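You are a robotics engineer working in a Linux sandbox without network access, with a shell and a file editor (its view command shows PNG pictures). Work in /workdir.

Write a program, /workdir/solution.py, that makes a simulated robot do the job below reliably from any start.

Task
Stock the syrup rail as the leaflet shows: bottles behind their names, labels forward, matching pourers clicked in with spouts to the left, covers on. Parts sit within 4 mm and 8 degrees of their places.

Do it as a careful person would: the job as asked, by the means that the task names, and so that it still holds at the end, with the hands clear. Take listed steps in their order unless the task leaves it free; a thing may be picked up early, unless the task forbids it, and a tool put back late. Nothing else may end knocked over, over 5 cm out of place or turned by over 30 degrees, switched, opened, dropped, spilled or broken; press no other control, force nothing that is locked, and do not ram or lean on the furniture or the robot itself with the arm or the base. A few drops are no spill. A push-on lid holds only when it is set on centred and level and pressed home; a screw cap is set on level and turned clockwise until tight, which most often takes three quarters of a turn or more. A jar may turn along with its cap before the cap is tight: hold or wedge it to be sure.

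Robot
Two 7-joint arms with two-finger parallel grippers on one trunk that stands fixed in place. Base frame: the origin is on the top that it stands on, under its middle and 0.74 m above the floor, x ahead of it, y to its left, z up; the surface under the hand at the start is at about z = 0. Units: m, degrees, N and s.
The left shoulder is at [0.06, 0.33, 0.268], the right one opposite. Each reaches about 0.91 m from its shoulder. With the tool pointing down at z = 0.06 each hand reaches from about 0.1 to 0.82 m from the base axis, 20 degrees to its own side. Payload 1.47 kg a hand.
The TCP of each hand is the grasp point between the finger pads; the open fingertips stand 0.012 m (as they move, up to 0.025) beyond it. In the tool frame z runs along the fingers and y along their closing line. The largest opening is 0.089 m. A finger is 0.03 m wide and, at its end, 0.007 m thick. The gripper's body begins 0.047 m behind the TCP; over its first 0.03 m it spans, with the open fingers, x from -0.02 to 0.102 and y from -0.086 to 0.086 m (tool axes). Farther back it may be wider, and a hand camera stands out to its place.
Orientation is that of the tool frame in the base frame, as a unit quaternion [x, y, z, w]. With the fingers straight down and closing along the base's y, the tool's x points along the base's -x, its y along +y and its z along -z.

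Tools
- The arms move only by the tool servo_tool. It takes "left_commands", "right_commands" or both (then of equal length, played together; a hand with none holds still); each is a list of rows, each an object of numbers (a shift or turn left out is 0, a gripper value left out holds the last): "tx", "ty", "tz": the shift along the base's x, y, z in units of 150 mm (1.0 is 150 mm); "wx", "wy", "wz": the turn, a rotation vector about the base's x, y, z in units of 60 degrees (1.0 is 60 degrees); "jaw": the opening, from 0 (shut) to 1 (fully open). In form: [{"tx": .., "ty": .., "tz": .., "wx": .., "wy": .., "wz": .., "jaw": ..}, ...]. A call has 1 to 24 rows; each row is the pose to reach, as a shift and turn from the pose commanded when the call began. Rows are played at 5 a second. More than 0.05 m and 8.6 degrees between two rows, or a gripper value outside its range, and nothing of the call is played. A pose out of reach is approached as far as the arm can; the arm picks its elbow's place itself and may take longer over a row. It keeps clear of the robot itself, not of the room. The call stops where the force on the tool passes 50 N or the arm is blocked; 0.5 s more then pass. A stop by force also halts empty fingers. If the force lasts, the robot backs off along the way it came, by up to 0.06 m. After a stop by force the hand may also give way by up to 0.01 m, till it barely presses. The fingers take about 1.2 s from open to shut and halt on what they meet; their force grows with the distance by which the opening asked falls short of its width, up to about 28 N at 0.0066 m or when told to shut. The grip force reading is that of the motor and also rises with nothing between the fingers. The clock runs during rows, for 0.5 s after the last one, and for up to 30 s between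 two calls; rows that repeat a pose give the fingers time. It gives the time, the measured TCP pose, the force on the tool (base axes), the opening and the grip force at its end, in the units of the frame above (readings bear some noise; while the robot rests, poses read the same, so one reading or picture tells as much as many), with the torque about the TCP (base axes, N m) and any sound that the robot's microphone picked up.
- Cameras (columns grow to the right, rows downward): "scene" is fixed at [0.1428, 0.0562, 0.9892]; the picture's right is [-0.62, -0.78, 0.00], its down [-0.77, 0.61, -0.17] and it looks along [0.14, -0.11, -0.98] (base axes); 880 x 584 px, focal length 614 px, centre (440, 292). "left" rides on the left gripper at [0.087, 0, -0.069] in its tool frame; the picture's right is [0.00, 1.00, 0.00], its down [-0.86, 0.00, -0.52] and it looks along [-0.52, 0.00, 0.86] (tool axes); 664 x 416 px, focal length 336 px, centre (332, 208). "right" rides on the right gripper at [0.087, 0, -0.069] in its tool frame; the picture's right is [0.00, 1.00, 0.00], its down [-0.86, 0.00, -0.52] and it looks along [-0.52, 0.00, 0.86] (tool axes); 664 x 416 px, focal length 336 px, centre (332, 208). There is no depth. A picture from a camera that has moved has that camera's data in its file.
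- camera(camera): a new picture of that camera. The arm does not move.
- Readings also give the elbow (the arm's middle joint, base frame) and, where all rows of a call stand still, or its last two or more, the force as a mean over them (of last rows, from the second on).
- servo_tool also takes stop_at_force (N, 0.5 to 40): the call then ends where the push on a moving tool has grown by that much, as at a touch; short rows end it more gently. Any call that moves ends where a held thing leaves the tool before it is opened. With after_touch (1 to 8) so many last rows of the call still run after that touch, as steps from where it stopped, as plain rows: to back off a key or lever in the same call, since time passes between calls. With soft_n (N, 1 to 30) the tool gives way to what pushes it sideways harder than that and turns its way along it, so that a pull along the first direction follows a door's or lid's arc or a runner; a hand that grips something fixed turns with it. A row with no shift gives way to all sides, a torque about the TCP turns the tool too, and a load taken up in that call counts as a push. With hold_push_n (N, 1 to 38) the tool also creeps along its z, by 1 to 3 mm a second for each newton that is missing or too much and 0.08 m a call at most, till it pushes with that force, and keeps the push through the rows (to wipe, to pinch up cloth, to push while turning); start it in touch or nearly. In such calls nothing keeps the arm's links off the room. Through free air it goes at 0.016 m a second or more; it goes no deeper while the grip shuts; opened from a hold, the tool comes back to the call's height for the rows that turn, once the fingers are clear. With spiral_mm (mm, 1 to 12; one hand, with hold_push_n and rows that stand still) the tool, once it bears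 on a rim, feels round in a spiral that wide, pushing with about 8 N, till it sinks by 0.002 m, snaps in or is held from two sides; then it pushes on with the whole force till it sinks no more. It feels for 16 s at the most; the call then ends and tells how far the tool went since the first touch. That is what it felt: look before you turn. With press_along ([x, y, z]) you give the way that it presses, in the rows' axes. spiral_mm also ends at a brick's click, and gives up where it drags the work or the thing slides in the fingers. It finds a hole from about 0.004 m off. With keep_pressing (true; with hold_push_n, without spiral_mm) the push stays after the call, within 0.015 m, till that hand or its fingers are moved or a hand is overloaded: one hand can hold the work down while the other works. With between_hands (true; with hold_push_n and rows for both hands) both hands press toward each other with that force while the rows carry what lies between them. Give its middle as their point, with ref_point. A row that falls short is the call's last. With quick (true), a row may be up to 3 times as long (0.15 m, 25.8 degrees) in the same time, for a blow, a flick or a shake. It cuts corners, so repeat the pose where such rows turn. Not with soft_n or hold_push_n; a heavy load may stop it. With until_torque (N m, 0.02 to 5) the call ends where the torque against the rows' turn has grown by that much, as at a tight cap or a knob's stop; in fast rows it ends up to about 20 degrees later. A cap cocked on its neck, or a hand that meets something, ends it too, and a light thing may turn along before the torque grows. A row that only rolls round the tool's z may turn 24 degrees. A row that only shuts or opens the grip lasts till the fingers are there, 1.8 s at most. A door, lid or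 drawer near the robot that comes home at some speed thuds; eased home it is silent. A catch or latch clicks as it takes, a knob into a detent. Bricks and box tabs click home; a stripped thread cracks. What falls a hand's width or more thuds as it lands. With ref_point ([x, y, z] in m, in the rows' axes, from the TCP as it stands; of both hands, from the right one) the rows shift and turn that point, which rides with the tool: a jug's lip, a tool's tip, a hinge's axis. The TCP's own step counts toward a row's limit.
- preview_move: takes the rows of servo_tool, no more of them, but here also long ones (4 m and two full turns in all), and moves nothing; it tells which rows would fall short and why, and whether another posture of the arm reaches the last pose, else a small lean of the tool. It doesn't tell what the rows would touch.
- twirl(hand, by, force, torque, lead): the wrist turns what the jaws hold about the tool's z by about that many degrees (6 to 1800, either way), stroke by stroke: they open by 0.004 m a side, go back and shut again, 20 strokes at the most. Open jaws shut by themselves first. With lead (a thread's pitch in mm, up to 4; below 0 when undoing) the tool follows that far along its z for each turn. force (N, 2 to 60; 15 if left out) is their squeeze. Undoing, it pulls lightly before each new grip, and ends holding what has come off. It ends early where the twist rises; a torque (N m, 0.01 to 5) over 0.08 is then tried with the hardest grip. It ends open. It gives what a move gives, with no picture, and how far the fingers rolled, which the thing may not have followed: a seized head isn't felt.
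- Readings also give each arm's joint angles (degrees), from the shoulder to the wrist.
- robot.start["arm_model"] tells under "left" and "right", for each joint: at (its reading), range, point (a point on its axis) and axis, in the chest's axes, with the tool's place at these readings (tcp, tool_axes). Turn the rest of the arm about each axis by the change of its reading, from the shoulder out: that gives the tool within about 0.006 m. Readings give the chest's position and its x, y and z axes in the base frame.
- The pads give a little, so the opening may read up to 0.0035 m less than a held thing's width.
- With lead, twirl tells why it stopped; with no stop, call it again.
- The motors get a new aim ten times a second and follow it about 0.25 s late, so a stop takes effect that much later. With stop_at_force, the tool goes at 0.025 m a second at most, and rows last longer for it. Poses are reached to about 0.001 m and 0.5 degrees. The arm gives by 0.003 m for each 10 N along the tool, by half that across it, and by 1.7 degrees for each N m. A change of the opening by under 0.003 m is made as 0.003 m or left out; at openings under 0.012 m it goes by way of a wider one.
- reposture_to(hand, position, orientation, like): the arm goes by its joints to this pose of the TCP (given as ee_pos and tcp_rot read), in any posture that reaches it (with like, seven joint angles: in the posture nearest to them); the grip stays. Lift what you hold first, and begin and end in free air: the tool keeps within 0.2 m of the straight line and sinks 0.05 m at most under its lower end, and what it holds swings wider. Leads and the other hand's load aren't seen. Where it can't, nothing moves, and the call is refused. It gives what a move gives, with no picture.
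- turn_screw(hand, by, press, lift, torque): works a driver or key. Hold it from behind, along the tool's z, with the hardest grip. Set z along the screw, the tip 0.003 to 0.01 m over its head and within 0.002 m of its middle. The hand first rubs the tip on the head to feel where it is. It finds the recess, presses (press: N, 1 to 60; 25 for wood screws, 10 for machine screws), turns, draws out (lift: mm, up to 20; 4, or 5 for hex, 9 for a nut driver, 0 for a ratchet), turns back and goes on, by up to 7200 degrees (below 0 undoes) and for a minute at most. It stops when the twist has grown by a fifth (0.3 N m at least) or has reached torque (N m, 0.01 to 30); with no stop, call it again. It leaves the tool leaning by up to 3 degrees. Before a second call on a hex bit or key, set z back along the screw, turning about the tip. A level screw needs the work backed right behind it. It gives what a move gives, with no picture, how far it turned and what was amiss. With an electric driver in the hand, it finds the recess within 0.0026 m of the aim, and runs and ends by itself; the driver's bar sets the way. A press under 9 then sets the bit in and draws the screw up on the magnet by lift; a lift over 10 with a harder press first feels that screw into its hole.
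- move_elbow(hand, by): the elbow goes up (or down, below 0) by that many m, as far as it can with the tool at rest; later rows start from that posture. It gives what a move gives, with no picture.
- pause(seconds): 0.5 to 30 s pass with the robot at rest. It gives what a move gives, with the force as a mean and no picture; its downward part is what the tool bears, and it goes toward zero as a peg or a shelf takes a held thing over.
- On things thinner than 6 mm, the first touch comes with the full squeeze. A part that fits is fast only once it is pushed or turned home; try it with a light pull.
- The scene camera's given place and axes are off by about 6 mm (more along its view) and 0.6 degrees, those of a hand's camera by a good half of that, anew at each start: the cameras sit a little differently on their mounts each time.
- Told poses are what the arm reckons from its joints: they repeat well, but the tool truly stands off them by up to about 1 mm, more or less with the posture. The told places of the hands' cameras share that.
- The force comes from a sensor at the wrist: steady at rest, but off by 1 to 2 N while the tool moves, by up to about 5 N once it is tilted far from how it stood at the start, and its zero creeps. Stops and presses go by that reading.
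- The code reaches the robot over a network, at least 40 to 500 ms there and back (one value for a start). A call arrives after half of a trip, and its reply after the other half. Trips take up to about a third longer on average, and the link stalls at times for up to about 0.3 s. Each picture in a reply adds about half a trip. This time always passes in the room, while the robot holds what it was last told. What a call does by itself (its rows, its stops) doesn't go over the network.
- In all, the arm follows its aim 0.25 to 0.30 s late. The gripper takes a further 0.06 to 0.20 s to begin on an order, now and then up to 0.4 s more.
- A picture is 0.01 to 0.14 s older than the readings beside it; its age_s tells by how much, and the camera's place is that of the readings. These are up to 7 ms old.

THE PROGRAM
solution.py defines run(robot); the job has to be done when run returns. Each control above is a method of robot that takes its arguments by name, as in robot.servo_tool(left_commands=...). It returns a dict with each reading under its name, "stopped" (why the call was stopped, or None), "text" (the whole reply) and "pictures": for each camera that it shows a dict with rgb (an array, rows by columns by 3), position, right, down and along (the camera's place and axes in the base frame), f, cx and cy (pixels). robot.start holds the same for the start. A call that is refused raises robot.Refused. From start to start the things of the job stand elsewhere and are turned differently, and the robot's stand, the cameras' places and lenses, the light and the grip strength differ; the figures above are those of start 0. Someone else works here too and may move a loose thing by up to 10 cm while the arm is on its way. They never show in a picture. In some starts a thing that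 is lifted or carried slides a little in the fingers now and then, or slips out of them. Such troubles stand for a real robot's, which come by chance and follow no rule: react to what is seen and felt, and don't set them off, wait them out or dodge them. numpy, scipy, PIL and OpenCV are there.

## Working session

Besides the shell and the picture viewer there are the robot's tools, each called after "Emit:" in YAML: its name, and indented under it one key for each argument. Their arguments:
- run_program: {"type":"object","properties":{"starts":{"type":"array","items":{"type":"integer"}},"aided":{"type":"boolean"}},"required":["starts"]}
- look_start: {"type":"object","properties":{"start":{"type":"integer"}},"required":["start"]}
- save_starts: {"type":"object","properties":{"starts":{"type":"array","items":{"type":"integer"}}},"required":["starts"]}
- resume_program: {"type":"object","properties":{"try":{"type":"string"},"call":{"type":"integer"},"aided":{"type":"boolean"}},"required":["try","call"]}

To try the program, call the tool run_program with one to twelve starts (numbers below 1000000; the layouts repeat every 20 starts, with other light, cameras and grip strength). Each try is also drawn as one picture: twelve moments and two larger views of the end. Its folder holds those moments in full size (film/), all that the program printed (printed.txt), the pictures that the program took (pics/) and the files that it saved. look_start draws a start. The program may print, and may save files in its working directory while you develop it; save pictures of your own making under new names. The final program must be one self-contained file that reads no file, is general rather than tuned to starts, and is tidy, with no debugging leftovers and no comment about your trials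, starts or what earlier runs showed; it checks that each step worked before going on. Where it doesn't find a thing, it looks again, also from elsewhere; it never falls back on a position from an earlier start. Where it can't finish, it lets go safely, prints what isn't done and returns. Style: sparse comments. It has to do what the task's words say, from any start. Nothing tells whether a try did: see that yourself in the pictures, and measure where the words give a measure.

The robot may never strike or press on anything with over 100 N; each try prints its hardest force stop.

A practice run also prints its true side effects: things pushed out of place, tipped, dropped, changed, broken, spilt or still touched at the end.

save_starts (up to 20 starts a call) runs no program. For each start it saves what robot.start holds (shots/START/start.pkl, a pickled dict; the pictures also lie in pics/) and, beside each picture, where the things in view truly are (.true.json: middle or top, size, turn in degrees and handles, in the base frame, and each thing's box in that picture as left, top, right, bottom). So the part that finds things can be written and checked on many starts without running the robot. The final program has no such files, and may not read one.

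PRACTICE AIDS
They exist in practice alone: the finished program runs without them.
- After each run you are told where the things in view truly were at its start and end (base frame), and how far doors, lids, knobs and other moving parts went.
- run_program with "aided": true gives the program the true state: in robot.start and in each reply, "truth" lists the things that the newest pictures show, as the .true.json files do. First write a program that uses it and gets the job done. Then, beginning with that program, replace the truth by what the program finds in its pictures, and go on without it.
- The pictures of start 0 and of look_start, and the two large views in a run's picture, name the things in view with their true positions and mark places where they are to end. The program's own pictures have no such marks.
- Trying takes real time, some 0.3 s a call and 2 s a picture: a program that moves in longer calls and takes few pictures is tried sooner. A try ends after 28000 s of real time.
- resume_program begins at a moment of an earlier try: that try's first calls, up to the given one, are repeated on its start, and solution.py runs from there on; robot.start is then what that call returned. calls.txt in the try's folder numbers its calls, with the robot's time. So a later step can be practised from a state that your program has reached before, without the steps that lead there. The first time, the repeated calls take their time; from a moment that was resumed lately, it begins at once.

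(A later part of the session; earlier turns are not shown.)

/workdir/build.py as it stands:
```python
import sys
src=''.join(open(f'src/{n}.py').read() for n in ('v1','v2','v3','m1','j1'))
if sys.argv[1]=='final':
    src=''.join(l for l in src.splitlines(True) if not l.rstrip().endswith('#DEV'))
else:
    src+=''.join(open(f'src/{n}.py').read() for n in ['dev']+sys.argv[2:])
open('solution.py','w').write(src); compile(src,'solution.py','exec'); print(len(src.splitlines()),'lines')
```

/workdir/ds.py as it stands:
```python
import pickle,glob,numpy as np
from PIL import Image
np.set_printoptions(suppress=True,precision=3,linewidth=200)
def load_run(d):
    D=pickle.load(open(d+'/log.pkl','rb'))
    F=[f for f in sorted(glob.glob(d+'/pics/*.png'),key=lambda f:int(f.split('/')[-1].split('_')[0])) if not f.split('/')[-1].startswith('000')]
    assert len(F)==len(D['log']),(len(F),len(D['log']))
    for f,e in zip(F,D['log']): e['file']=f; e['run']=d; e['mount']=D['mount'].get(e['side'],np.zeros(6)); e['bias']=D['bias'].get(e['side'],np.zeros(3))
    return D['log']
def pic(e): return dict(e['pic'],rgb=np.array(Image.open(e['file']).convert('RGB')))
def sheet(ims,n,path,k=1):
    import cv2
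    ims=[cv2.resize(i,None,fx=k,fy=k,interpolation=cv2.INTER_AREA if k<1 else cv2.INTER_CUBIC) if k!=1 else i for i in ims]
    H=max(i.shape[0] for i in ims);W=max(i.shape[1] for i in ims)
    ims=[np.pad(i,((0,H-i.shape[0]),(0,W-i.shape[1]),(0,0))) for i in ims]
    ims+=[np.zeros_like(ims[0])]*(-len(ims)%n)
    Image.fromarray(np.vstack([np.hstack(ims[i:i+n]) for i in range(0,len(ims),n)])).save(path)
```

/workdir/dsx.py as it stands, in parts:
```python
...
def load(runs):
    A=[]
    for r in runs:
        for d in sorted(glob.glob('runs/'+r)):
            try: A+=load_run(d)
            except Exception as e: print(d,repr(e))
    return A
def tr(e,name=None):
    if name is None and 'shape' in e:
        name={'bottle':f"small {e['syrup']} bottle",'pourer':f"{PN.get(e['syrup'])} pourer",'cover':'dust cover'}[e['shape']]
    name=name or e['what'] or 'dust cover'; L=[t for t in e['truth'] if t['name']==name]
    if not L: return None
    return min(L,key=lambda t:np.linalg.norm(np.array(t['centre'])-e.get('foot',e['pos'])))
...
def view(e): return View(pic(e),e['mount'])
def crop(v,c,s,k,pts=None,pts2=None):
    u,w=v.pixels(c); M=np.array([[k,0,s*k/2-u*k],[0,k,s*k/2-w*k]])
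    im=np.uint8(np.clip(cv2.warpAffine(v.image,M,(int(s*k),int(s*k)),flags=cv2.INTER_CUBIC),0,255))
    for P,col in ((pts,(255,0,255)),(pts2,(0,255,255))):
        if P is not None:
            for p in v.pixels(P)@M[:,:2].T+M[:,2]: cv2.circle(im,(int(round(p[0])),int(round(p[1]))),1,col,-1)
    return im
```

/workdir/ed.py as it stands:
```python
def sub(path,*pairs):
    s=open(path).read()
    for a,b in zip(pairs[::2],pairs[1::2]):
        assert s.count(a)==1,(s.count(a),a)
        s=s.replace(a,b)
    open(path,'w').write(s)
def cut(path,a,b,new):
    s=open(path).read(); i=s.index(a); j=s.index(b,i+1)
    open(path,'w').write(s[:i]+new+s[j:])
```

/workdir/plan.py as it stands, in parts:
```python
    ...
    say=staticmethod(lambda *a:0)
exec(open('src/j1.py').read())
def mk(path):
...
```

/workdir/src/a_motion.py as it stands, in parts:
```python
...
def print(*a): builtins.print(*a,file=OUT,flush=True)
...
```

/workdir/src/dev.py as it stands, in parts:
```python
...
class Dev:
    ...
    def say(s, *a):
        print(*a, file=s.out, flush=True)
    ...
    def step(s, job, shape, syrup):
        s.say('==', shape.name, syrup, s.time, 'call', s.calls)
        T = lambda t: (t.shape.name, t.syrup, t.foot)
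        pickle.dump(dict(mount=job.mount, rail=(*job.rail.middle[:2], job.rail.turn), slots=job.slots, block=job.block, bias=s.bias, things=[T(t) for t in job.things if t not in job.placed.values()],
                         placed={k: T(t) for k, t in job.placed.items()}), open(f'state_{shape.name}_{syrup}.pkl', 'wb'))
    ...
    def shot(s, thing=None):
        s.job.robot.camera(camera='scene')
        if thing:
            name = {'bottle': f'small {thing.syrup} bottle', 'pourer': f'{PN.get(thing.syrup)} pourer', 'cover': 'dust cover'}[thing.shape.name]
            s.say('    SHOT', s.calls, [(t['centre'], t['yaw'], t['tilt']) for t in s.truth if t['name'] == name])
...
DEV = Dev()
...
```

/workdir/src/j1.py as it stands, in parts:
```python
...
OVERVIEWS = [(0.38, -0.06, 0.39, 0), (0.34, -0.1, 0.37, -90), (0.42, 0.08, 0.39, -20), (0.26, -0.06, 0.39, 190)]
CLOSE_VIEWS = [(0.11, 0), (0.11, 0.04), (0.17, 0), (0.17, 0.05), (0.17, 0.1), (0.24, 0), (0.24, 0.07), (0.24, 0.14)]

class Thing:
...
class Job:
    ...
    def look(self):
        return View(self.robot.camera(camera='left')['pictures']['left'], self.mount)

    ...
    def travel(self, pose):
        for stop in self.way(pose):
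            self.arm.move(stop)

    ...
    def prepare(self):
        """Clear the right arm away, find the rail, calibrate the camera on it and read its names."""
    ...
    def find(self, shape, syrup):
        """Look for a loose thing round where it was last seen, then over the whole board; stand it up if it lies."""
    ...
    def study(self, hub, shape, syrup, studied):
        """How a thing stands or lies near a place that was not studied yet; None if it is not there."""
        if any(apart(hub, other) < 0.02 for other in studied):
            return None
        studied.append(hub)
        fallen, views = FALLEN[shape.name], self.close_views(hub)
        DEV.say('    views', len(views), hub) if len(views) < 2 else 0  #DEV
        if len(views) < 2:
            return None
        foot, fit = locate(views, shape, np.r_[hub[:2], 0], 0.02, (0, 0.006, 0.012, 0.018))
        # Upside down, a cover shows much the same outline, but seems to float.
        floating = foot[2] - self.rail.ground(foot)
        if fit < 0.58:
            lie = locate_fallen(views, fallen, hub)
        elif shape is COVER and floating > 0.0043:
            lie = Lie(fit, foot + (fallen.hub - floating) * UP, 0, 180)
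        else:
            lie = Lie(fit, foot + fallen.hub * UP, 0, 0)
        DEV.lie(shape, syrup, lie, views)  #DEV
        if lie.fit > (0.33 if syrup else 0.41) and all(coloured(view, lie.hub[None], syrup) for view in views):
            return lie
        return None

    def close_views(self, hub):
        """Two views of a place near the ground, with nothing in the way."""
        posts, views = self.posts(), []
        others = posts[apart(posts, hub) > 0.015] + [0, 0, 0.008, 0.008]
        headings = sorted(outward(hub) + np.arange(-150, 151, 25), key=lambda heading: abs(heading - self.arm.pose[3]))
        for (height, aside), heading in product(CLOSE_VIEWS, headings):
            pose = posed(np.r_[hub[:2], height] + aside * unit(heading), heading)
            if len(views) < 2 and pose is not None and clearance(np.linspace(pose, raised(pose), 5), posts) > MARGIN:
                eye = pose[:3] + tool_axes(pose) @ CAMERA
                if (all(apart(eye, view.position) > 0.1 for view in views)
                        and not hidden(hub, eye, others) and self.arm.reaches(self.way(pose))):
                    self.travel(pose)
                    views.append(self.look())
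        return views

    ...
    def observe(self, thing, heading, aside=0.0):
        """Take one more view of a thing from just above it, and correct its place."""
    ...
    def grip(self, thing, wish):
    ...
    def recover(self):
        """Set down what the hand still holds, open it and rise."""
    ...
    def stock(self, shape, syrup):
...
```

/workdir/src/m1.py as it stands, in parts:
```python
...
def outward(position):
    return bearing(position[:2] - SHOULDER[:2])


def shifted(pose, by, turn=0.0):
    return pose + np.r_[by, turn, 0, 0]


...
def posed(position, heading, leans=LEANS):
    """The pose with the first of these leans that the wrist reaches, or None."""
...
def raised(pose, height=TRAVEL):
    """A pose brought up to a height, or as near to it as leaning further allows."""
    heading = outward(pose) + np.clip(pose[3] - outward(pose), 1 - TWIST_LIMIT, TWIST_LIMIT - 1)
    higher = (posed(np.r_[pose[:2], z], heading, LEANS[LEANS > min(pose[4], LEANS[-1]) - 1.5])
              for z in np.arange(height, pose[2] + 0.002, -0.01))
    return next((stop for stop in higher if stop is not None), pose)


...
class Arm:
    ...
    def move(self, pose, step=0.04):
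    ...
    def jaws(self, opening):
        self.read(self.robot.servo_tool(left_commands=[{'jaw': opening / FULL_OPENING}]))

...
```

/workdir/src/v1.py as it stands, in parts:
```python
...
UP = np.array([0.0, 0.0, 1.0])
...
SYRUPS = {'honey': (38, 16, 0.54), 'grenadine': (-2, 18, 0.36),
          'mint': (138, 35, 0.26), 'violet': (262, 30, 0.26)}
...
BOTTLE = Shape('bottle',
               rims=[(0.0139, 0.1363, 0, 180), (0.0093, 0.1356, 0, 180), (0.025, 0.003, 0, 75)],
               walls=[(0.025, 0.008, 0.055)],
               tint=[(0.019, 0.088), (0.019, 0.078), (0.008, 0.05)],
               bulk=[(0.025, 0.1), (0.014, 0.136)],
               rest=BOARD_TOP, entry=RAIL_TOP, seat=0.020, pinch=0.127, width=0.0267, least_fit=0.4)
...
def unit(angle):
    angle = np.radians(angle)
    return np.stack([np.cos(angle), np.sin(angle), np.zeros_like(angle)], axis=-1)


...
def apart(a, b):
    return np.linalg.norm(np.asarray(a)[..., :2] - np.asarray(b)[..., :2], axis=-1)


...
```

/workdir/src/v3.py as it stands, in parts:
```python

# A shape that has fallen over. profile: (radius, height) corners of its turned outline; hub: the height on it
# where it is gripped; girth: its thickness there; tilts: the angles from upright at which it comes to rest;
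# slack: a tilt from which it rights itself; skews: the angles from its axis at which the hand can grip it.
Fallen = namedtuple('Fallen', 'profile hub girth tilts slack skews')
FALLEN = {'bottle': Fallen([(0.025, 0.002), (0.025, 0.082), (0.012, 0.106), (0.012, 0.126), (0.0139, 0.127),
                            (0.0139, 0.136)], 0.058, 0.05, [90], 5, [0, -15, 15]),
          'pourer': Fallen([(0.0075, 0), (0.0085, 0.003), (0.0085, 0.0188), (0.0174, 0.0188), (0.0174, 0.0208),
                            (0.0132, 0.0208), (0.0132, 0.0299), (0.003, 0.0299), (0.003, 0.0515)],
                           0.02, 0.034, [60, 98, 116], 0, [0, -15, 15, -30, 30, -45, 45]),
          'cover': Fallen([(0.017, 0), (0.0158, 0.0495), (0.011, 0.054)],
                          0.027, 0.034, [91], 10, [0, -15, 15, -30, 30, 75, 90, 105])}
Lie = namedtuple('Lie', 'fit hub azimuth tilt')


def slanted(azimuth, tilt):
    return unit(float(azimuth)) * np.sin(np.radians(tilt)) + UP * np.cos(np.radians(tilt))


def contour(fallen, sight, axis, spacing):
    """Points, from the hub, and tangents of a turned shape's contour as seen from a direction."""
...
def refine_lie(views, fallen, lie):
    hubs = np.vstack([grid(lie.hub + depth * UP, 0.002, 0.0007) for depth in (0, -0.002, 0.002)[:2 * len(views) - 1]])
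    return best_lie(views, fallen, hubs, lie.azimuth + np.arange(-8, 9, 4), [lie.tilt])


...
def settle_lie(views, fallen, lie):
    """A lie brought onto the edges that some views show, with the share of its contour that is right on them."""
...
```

```bash
cd /workdir && grep -A14 '== cover mint' runs/032_start256/log.txt | head -40 | cut -c1-260; cat > t.py <<'E'
from dsx import *
A=load(['032*'])
E=[e for e in A if e['tag']=='lie' and e['shape']=='cover']
P=list(zip(E[::2],E[1::2]))
near=[(a,b) for a,b in P if a['lie'][0]<.35 and tr(b)['tilt']<5 and apart(tr(b)['centre'],b['foot'])<.02]
far=[(a,b) for a,b in P if a['lie'][0]>.38 and apart(tr(b)['centre'],b['foot'])>.05]
print(len(P),len(near),len(far))
ims=[]
for a,b in near[::5][:4]+far[:4]:
    print(a['run'],a['pose'].round(2),b['pose'].round(2),np.round(a['lie'][1],3),round(a['lie'][0],2))
    for e in (a,b):
        v=view(e); ims.append(crop(v,e['foot'],220,1.6,None,e['foot'][None]))
sheet(ims,4,'v/a.png')
E
python3 t.py
```

```text
== cover mint 1057.6 call 707
  survey [' 0.81 e1']
    lie #138 c716 fit 0.29 [ 0.333 -0.371  0.033] az 90 tilt 91 true 0 err [ 3.354 -5.352 -5.522]
  fallen? [(0.66, array([0.227, 0.212])), (0.6, array([0.194, 0.127])), (0.57, array([0.226, 0.167])), (0.55, array([0.332, 0.149])), (0.58, array([0.227, 0.223])), (0.54, array([0.309, 0.287]))]
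    lie #140 c724 fit 0.24 [0.224 0.203 0.027] az -2 tilt 91 true 0 err [-125.288  202.928 -158.633]
    lie #142 c730 fit 0.41 [0.208 0.136 0.028] az 1 tilt 91 true 0 err [-142.105  136.198 -157.791]
    lie #144 c736 fit 0.30 [0.228 0.168 0.014] az -2 tilt 91 true 0 err [-121.574  168.297 -172.391]
    lie #146 c742 fit 0.36 [0.33  0.136 0.029] az 178 tilt 91 true 0 err [ -19.549  136.38  -157.464]
    lie #148 c748 fit 0.17 [0.326 0.298 0.015] az -179 tilt 91 true 0 err [ -23.185  298.628 -171.117]
  survey [' 0.85 e1']
    lie #151 c758 fit 0.85 [ 0.26  -0.365  0.038] az 0 tilt 0 true 0 err [ 0.137  0.416 -0.893]
    choose [  0.26   -0.365   0.095 -73.959   8.      0.   ] wish -74 room 13 []
    observe  #152 c762 h-54 l10 fit 0.92 [ 259.739 -364.997   11.719] err [ 0.1  0.4 -0.3] tilt 0
    observe  #153 c765 h-74 l8 fit 0.90 [ 259.678 -365.038   11.629] err [-0.   0.3 -0.4] tilt 0
    choose [  0.26   -0.365   0.096 -73.971   8.      0.   ] wish -74 room 14 []
--
== cover mint 1170.1 call 781
  survey []
  fallen? [(0.66, array([0.234, 0.228])), (0.66, array([0.234, 0.227])), (0.61, array([ 0.268, -0.26 ])), (0.58, array([0.192, 0.137])), (0.55, array([0.236, 0.167])), (0.56, array([0.334, 0.145]))]
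    lie #158 c790 fit 0.25 [0.245 0.209 0.039] az -2 tilt 91 true 0 err [-104.401  209.011 -146.76 ]
    lie #160 c798 fit 0.59 [ 0.269 -0.262  0.029] az -5 tilt 91 true 91 err [ 0.047 -0.065  0.266]
  right [ 0.269 -0.262  0.035 -5.046  0.     0.   ] [  0.21   -0.065   0.035 -79.948   0.      0.   ] 0.052 1 5
    gripped 0.032 [ 0.269 -0.262  0.036]
    rested 0.032 [ 0.21  -0.065  0.036]
  survey []
  fallen? [(0.88, array([ 0.21 , -0.055])), (0.66, array([0.237, 0.233])), (0.65, array([0.237, 0.227])), (0.58, array([0.193, 0.139])), (0.57, array([0.343, 0.145])), (0.56, array([0.237, 0.167]))]
    lie #163 c825 fit 0.68 [ 0.212 -0.064  0.029] az -80 tilt 91 true 91 err [0.582 0.445 0.72 ]
  right [  0.213  -0.067   0.034 -79.724 -30.      0.   ] [  0.209  -0.06    0.042 -79.948  61.      0.   ] 0.052 1 3
    gripped 0.0312 [ 0.213 -0.067  0.034]
    rested 0.0312 [ 0.209 -0.06   0.043]
      j7 [45.5, -19.5, 3.0, 107.9, 1.0, 91.5, -1.5]
143 22 6
runs/032_start251 [   0.33   -0.36    0.11 -118.69   22.      0.  ] [  0.4   -0.43   0.17 -43.69  44.     0.  ] [ 0.337 -0.368  0.022] 0.24
runs/032_start252 [   0.33   -0.36    0.11 -118.76   22.      0.  ] [  0.4   -0.43   0.17 -43.76  44.     0.  ] [ 0.334 -0.369  0.03 ] 0.29
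runs/032_start254 [   0.33   -0.36    0.11 -118.74   22.      0.  ] [  0.4   -0.43   0.17 -43.74  44.     0.  ] [ 0.336 -0.369  0.027] 0.26
runs/032_start255 [   0.33   -0.37    0.11 -118.62   22.      0.  ] [  0.4   -0.43   0.17 -43.62  44.     0.  ] [ 0.334 -0.37   0.03 ] 0.23
runs/032_start254 [ 0.24  0.19  0.11 87.5   0.    0.  ] [ 0.24  0.19  0.11 12.5   0.    0.  ] [0.233 0.169 0.01 ] 0.45
runs/032_start254 [   0.19    0.14    0.11 -104.97    0.      0.  ] [   0.19    0.14    0.11 -179.97    0.      0.  ] [0.207 0.136 0.03 ] 0.41
runs/032_start255 [  0.19   0.13   0.11 -32.04   0.     0.  ] [   0.19    0.13    0.11 -107.04    0.      0.  ] [0.206 0.138 0.024] 0.41
runs/032_start255 [   0.25    0.15    0.11 -119.34    0.      0.  ] [  0.25   0.15   0.11 -44.34   0.     0.  ] [0.251 0.137 0.027] 0.41
```

View /workdir/v/a.png

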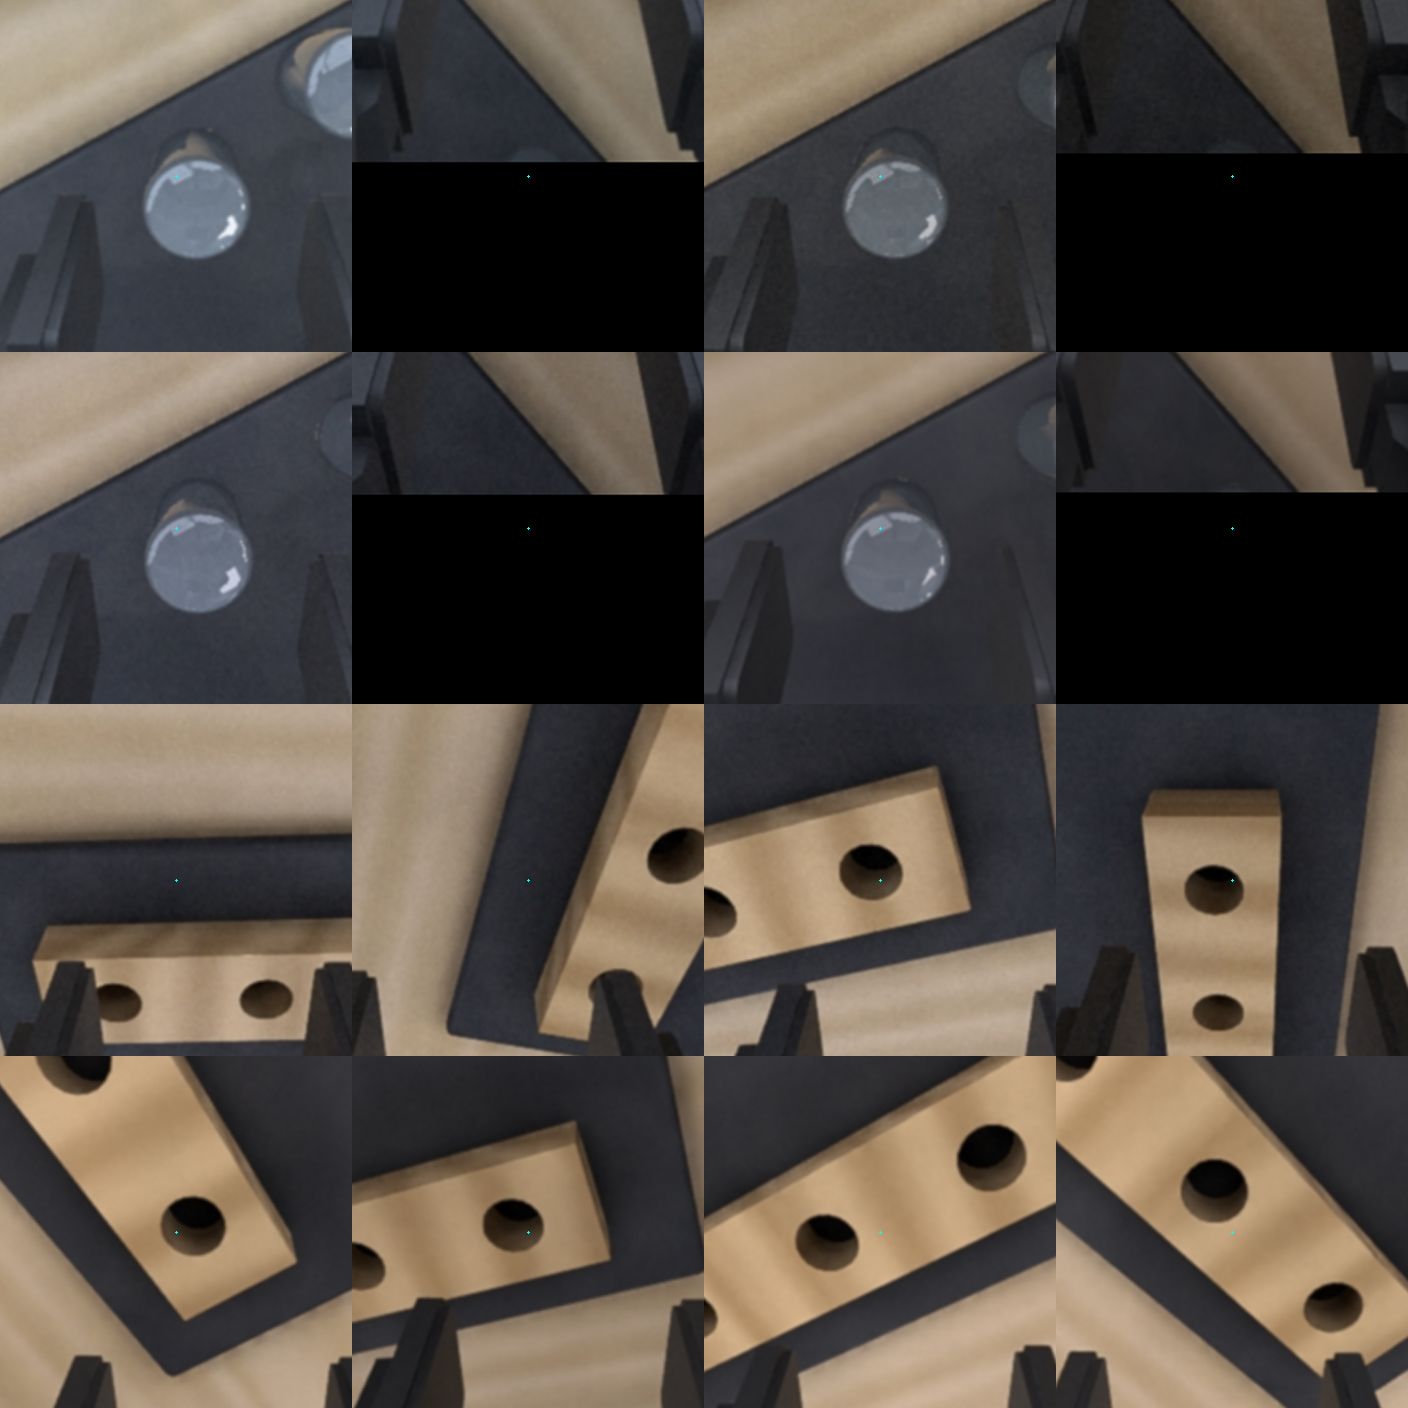

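```bash
cd /workdir && python3 - <<'E'
from ed import *
sub('src/j1.py',"CLOSE_VIEWS = [(0.11, 0), (0.11, 0.04), (0.17, 0), (0.17, 0.05), (0.17, 0.1), (0.24, 0), (0.24, 0.07), (0.24, 0.14)]",
"CLOSE_VIEWS = [(0.085, 0), (0.085, 0.04), (0.14, 0), (0.14, 0.05), (0.14, 0.1), (0.21, 0), (0.21, 0.07), (0.21, 0.14)]",
"""        for (height, aside), heading in product(CLOSE_VIEWS, headings):
            pose = posed(np.r_[hub[:2], height] + aside * unit(heading), heading)
""","""        for (distance, aside), lean, heading in product(CLOSE_VIEWS, (0, 15, 30), headings):
            pose = posed(hub - distance * slanted(heading, 180 - lean) + aside * unit(heading), heading, [lean])
""")
E
cat > src/x_bfall.py <<'E'


def _run(robot):
    job = Job(robot)
    rng = np.random.default_rng(int(robot.start['pictures']['left']['rgb'].sum()))
    job.prepare()
    shape = BOTTLE
    for syrup in list(SYRUPS)[:3]:
        job.stock(BOTTLE, syrup)
    syrup = 'violet'
    DEV.step(job, shape, syrup)
    job.doubted, job.origin = [], None
    thing = job.find(shape, syrup)
    job.target = thing
    job.observe(thing, job.arm.pose[3]); job.observe(thing, outward(thing.foot))
    job.grip(thing, outward(thing.foot))
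    job.held, job.origin = thing, job.arm.pose
    job.arm.move(shifted(job.arm.pose, 0.025 * UP), step=0.0125)
    job.arm.move(job.arm.pose + [0, 0, 0, rng.uniform(-50, 50), 0, 0])
    job.arm.move(job.arm.pose + [0, 0, 0, 0, rng.choice([-30, 30]), 0])
    job.arm.jaws(0.08); job.arm.move(raised(job.arm.pose)); job.arm.jaws(0)
    job.recover(); DEV.shot(Thing(shape, syrup, 0))
    try:
        job.stock(shape, syrup)
    except Setback as s:
        DEV.say('FAILED', s)
    job.travel(posed(np.array([0.36, 0.3, 0.33]), -60))
E
python3 build.py dev x_bfall
```

```text
1515 lines
```

Emit:
run_program:
  starts: [260,262,265]
  aided: true

```text
start 260: the program ran to its end; ended at 222 s after 176 calls; force stops 0; side effects: none; picture: runs/033_start260/film.png
truly, at the start (base frame, m): small honey bottle middle [0.253, -0.097, 0.08], turned -50.0 degrees; dust cover middle [0.31, -0.315, 0.039], turned -90.0 degrees; small grenadine bottle middle [0.261, -0.18, 0.08], turned -115.0 degrees; dust cover middle [0.322, -0.251, 0.039], turned -90.0 degrees; small mint bottle middle [0.261, 0.07, 0.08], turned -75.0 degrees; dust cover middle [0.369, -0.332, 0.039], turned -142.0 degrees; small violet bottle middle [0.251, -0.013, 0.08], turned -140.0 degrees; dust cover middle [0.392, -0.251, 0.039], turned -90.0 degrees; yellow pourer middle [0.374, 0.18, 0.051], turned -20.0 degrees; red pourer middle [0.316, 0.18, 0.051], turned 110.0 degrees; green pourer middle [0.432, 0.18, 0.051], turned -150.0 degrees; purple pourer middle [0.258, 0.18, 0.051], turned 40.0 degrees; pourer block middle [0.345, 0.18, 0.023], turned -90.0 degrees; syrup rail middle [0.4, -0.055, 0.037], turned -90.0 degrees; black prep board middle [0.355, -0.055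, 0.006], turned -90.0 degrees; syrup leaflet middle [0.625, -0.055, 0.133], turned -90.0 degrees
truly, at the end (base frame, m): small honey bottle middle [0.4, 0.05, 0.088], turned -91.0 degrees; dust cover middle [0.31, -0.315, 0.039], turned -90.0 degrees; small grenadine bottle middle [0.399, -0.02, 0.088], turned -91.0 degrees; dust cover middle [0.322, -0.251, 0.039], turned -90.0 degrees; small mint bottle middle [0.401, -0.09, 0.088], turned -93.0 degrees; dust cover middle [0.369, -0.332, 0.039], turned -142.0 degrees; small violet bottle middle [0.401, -0.161, 0.088], turned -92.0 degrees; dust cover middle [0.392, -0.251, 0.039], turned -90.0 degrees; yellow pourer middle [0.374, 0.18, 0.051], turned -20.0 degrees; red pourer middle [0.316, 0.18, 0.051], turned 110.0 degrees; green pourer middle [0.432, 0.18, 0.051], turned -150.0 degrees; purple pourer middle [0.258, 0.18, 0.051], turned 40.0 degrees; pourer block middle [0.345, 0.18, 0.023], turned -90.0 degrees

start 262: the program ran to its end; ended at 536 s after 392 calls; force stops 0; side effects: none; picture: runs/033_start262/film.png
truly, at the start (base frame, m): small honey bottle middle [0.217, -0.158, 0.08], turned -123.0 degrees; dust cover middle [0.259, -0.381, 0.039], turned -52.0 degrees; small grenadine bottle middle [0.224, -0.234, 0.08], turned -99.0 degrees; dust cover middle [0.272, -0.301, 0.039], turned -90.0 degrees; small mint bottle middle [0.231, 0.023, 0.08], turned 43.0 degrees; dust cover middle [0.322, -0.382, 0.039], turned -57.0 degrees; small violet bottle middle [0.201, -0.063, 0.08], turned -140.0 degrees; dust cover middle [0.342, -0.301, 0.039], turned -90.0 degrees; yellow pourer middle [0.324, 0.13, 0.051], turned -20.0 degrees; red pourer middle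 [0.266, 0.13, 0.051], turned 110.0 degrees; green pourer middle [0.382, 0.13, 0.051], turned -150.0 degrees; purple pourer middle [0.208, 0.13, 0.051], turned 40.0 degrees; pourer block middle [0.295, 0.13, 0.023], turned -90.0 degrees; syrup rail middle [0.35, -0.105, 0.037], turned -90.0 degrees; syrup leaflet middle [0.575, -0.105, 0.133], turned -90.0 degrees; black prep board middle [0.305, -0.105, 0.006], turned -90.0 degrees
truly, at the end (base frame, m): small honey bottle middle [0.35, 0.0, 0.088], turned -91.0 degrees; dust cover middle [0.259, -0.381, 0.039], turned -52.0 degrees; small grenadine bottle middle [0.351, -0.07, 0.088], turned -91.0 degrees; dust cover middle [0.272, -0.301, 0.039], turned -90.0 degrees; small mint bottle middle [0.351, -0.14, 0.088], turned -88.0 degrees; dust cover middle [0.322, -0.382, 0.039], turned -57.0 degrees; small violet bottle middle [0.349, -0.21, 0.088], turned -91.0 degrees; dust cover middle [0.342, -0.301, 0.039], turned -90.0 degrees; yellow pourer middle [0.324, 0.13, 0.051], turned -20.0 degrees; red pourer middle [0.266, 0.13, 0.051], turned 110.0 degrees; green pourer middle [0.382, 0.13, 0.051], turned -150.0 degrees; purple pourer middle [0.208, 0.13, 0.051], turned 40.0 degrees; pourer block middle [0.295, 0.13, 0.023], turned -90.0 degrees

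start 265: the program ran to its end; ended at 286 s after 195 calls; force stops 0; side effects: none; picture: runs/033_start265/film.png
truly, at the start (base frame, m): small honey bottle middle [0.203, -0.147, 0.08], turned -50.0 degrees; dust cover middle [0.26, -0.365, 0.039], turned -90.0 degrees; small grenadine bottle middle [0.211, -0.23, 0.08], turned -115.0 degrees; dust cover middle [0.285, -0.304, 0.039], turned 164.0 degrees; small mint bottle middle [0.211, 0.02, 0.08], turned -75.0 degrees; dust cover middle [0.33, -0.365, 0.039], turned -90.0 degrees; small violet bottle middle [0.201, -0.063, 0.08], turned -140.0 degrees; dust cover middle [0.356, -0.305, 0.039], turned 120.0 degrees; yellow pourer middle [0.324, 0.13, 0.051], turned -20.0 degrees; red pourer middle [0.266, 0.13, 0.051], turned 110.0 degrees; green pourer middle [0.382, 0.13, 0.051], turned -150.0 degrees; purple pourer middle [0.208, 0.13, 0.051], turned 40.0 degrees; syrup leaflet middle [0.575, -0.105, 0.133], turned -90.0 degrees; syrup rail middle [0.35, -0.105, 0.037], turned -90.0 degrees; black prep board middle [0.305, -0.105, 0.006], turned -90.0 degrees; pourer block middle [0.295, 0.13, 0.023], turned -90.0 degrees
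truly, at the end (base frame, m): small honey bottle middle [0.349, -0.001, 0.088], turned -89.0 degrees; dust cover middle [0.26, -0.365, 0.039], turned -90.0 degrees; small grenadine bottle middle [0.35, -0.07, 0.088], turned -91.0 degrees; dust cover middle [0.285, -0.304, 0.039], turned 164.0 degrees; small mint bottle middle [0.349, -0.14, 0.088], turned -91.0 degrees; dust cover middle [0.33, -0.365, 0.039], turned -90.0 degrees; small violet bottle middle [0.35, -0.21, 0.088], turned -90.0 degrees; dust cover middle [0.356, -0.305, 0.039], turned 120.0 degrees; yellow pourer middle [0.324, 0.13, 0.051], turned -20.0 degrees; red pourer middle [0.266, 0.13, 0.051], turned 110.0 degrees; green pourer middle [0.382, 0.13, 0.051], turned -150.0 degrees; purple pourer middle [0.208, 0.13, 0.051], turned 40.0 degrees; pourer block middle [0.295, 0.13, 0.023], turned -90.0 degrees
```

```bash
cd /workdir && for s in 260 262 265; do echo "--- $s"; sed -n '/== bottle violet/,$p' runs/033_start$s/log.txt | grep -E 'SHOT|lie|right|gripped|rested|SETBACK|FAILED|views|!' | cut -c1-220; done
```

```text
--- 260
    SHOT 140 [([0.285, -0.051, 0.08], -124.0, 0)]
--- 262
    SHOT 155 [([0.074, -0.061, 0.025], -73.0, 90)]
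    lie #36 c166 fit 0.33 [ 0.085 -0.057  0.024] az -163 tilt 90 true 90 err [ 0.89 -0.3  -0.97]
    lie #39 c178 fit 0.32 [ 0.085 -0.057  0.027] az -163 tilt 90 true 90 err [1.003 0.252 1.519]
    lie #44 c195 fit 0.24 [ 0.071 -0.067  0.031] az -167 tilt 90 true 90 err [-12.631  -9.764   6.343]
SETBACK the bottle was not found standing width 0.0455 [   0.26   -0.06    0.39 -170.      0.      0.  ]
    lie #51 c216 fit 0.33 [ 0.083 -0.057  0.024] az -165 tilt 90 true 90 err [-1.156  0.246 -0.962]
    lie #53 c226 fit 0.26 [ 0.086 -0.059  0.024] az -169 tilt 90 true 90 err [ 1.593 -1.17  -0.688]
    lie #56 c238 fit 0.36 [ 0.085 -0.057  0.026] az -163 tilt 90 true 90 err [ 1.131 -0.292  1.174]
  right [   0.089   -0.057    0.031 -177.98    40.       0.   ] [  0.21   -0.061   0.042 -94.588  40.      0.   ] 0.074 3 3
    gripped 0.0536 [ 0.088 -0.057  0.033]
    rested 0.0525 [ 0.21  -0.062  0.045]
    lie #59 c267 fit 0.35 [ 0.211 -0.068  0.034] az -86 tilt 90 true 90 err [ 1.13  -0.659 -3.221]
    lie #64 c282 fit 0.21 [ 0.209 -0.069  0.036] az -87 tilt 90 true 90 err [-0.453 -2.274 -0.805]
SETBACK the bottle was not found standing width 0.0455 [   0.26   -0.06    0.39 -170.      0.      0.  ]
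    lie #72 c303 fit 0.34 [ 0.21  -0.068  0.034] az -86 tilt 90 true 90 err [ 0.985 -0.88  -3.008]
    lie #77 c318 fit 0.26 [ 0.209 -0.069  0.036] az -87 tilt 90 true 90 err [-0.43  -2.252 -0.932]
SETBACK the bottle was not found standing width 0.0455 [   0.26   -0.06    0.39 -170.      0.      0.  ]
    lie #85 c339 fit 0.35 [ 0.209 -0.068  0.036] az -87 tilt 90 true 90 err [-0.767 -0.855 -0.648]
  right [  0.209  -0.071   0.042 -86.565 -30.      0.   ] [  0.209  -0.06    0.071 -79.588  60.      0.   ] 0.068 1 3
    gripped 0.0499 [ 0.209 -0.071  0.041]
    rested 0.0497 [ 0.209 -0.06   0.074]
--- 265
    SHOT 145 [([0.234, -0.101, 0.08], -124.0, 0)]
```

```bash
cd /workdir && cat > t.py <<'E'
from dsx import *
A=load(['033_start262'])
E=[e for e in A if e['tag']=='lie']
ims=[]; f=FALLEN['bottle']
for e in [E[0],E[1],E[12],E[13],E[14],E[15]]:
    v=view(e); l=Lie(*e['lie']); p,t=contour(f,v.position-l.hub,slanted(l.azimuth,l.tilt),.003)
    ims.append(crop(v,l.hub,340,1.5,None,l.hub+p))
sheet(ims,3,'v/a.png')
E
python3 t.py
```

```text
(no output)
```

View /workdir/v/a.png

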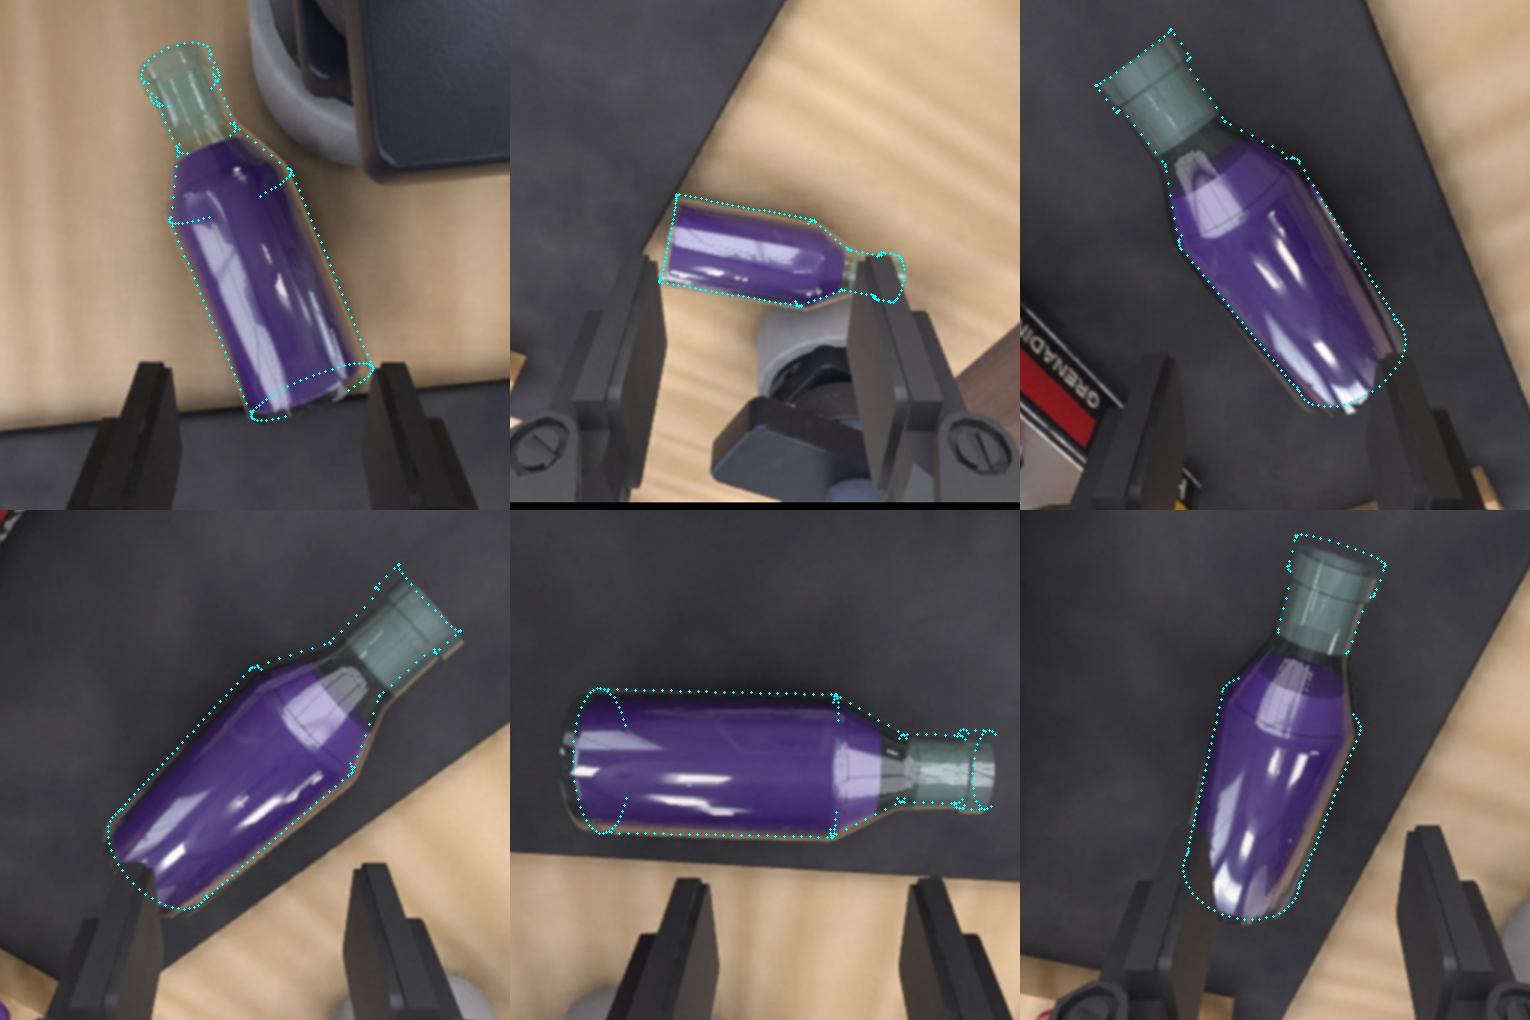

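```bash
cd /workdir && cat > t.py <<'E'
from dsx import *
from multiprocessing import Pool
A=load(['033_start262'])
E=[e for e in A if e['tag']=='lie']
D=[([view(a),view(b)],Lie(*a['lie']),np.array(tr(b)['centre'])+b['bias']) for a,b in zip(E[::2],E[1::2])]
def test(q):
    r,h0,h1,r2,h2,r3,r4=q
    f=FALLEN['bottle']._replace(profile=[(r,h0),(r,h1),(r2,h2),(r3,.108),(r3,.126),(r4,.127),(r4,.136)]); o=[]
    for vs,l,c in D:
        l=l._replace(hub=c-.01*slanted(l.azimuth,90)); l=settle_lie(vs,f,refine_lie(vs,f,l)); o.append(l.fit)
    return round(np.mean(o),3),round(min(o),2),q
q=[.0232,.004,.082,.015,.098,.0118,.0135]; steps=[.0006,.0015,.002,.001,.002,.0005,.0005]
best=test(q); print(best)
with Pool(2) as p:
  for it in range(3):
    for i,s in enumerate(steps):
        R=p.map(test,[[round(v+(d*s if k==i else 0),4) for k,v in enumerate(best[2])] for d in (-1,1)])
        best=max(R+[best],key=lambda r:r[0])
    print(best)
E
OMP_NUM_THREADS=1 python3 t.py
```

```text
(np.float64(0.325), np.float64(0.26), [0.0232, 0.004, 0.082, 0.015, 0.098, 0.0118, 0.0135])
(np.float64(0.389), np.float64(0.27), [0.0238, 0.004, 0.084, 0.016, 0.098, 0.0118, 0.013])
(np.float64(0.412), np.float64(0.27), [0.0244, 0.004, 0.082, 0.017, 0.098, 0.0118, 0.0125])
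(np.float64(0.412), np.float64(0.28), [0.0244, 0.004, 0.082, 0.017, 0.098, 0.0118, 0.012])
```

```bash
cd /workdir && python3 - <<'E'
from ed import *
cut('src/v3.py','# A shape that has fallen over.','Lie = namedtuple','''# A shape that has fallen over. profile: (radius, height) corners of its turned outline; hub: the height on it
# where it is gripped; girth: its thickness there; tilts: the angles from upright at which it comes to rest;
# slack: a tilt from which it rights itself; skews: the angles from its axis at which the hand can grip it.
Fallen = namedtuple('Fallen', 'profile hub girth tilts slack skews least_fit')
FALLEN = {
    'bottle': Fallen(profile=[(0.0244, 0.003), (0.0244, 0.082), (0.017, 0.098), (0.0118, 0.108), (0.0122, 0.136)],
                     hub=0.058, girth=0.05, tilts=[90], slack=5, skews=[0, -15, 15], least_fit=0.24),
    'pourer': Fallen(profile=[(0.0075, 0), (0.0085, 0.003), (0.0085, 0.0188), (0.0174, 0.0188), (0.0174, 0.0208),
                              (0.0132, 0.0208), (0.0132, 0.0299), (0.003, 0.0299), (0.003, 0.0515)],
                     hub=0.02, girth=0.034, tilts=[60, 98, 116], slack=0, skews=range(-45, 46, 15), least_fit=0.33),
    'cover': Fallen(profile=[(0.017, 0), (0.0158, 0.0495), (0.011, 0.054)],
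                    hub=0.027, girth=0.034, tilts=[91], slack=10, skews=[0, -15, 15, -30, 30, 75, 90, 105],
                    least_fit=0.42)}
''')
sub('src/j1.py',"lie.fit > (0.33 if syrup else 0.41) and","lie.fit > fallen.least_fit and")
E
python3 build.py dev; cat sl.py
```

```text
1490 lines
import sys,re,glob
for d in sorted(sum([glob.glob('runs/'+a) for a in sys.argv[1:]],[])):
    o=[];cur=''
    for l in open(d+'/log.txt'):
        if l.startswith('=='): cur=l.split()[1][0]+l.split()[2][0]
        m=re.search(r'slide est \[(.*?)\] true \[(.*?)\] tilt (\d+)',l)
        if m:
            t=[float(x) for x in m[2].split()]
            if abs(t[0])>2 or abs(t[2])>2.2 or int(m[3])>1: o.append(f'{cur}({t[0]:.1f},{t[2]:.1f},{m[3]})')
        if 'SETBACK' in l: o.append(cur+':'+('OUT' if 'left the tool' in l else l[8:l.find('width')].strip()))
    print(d[5:],' '.join(o))
```

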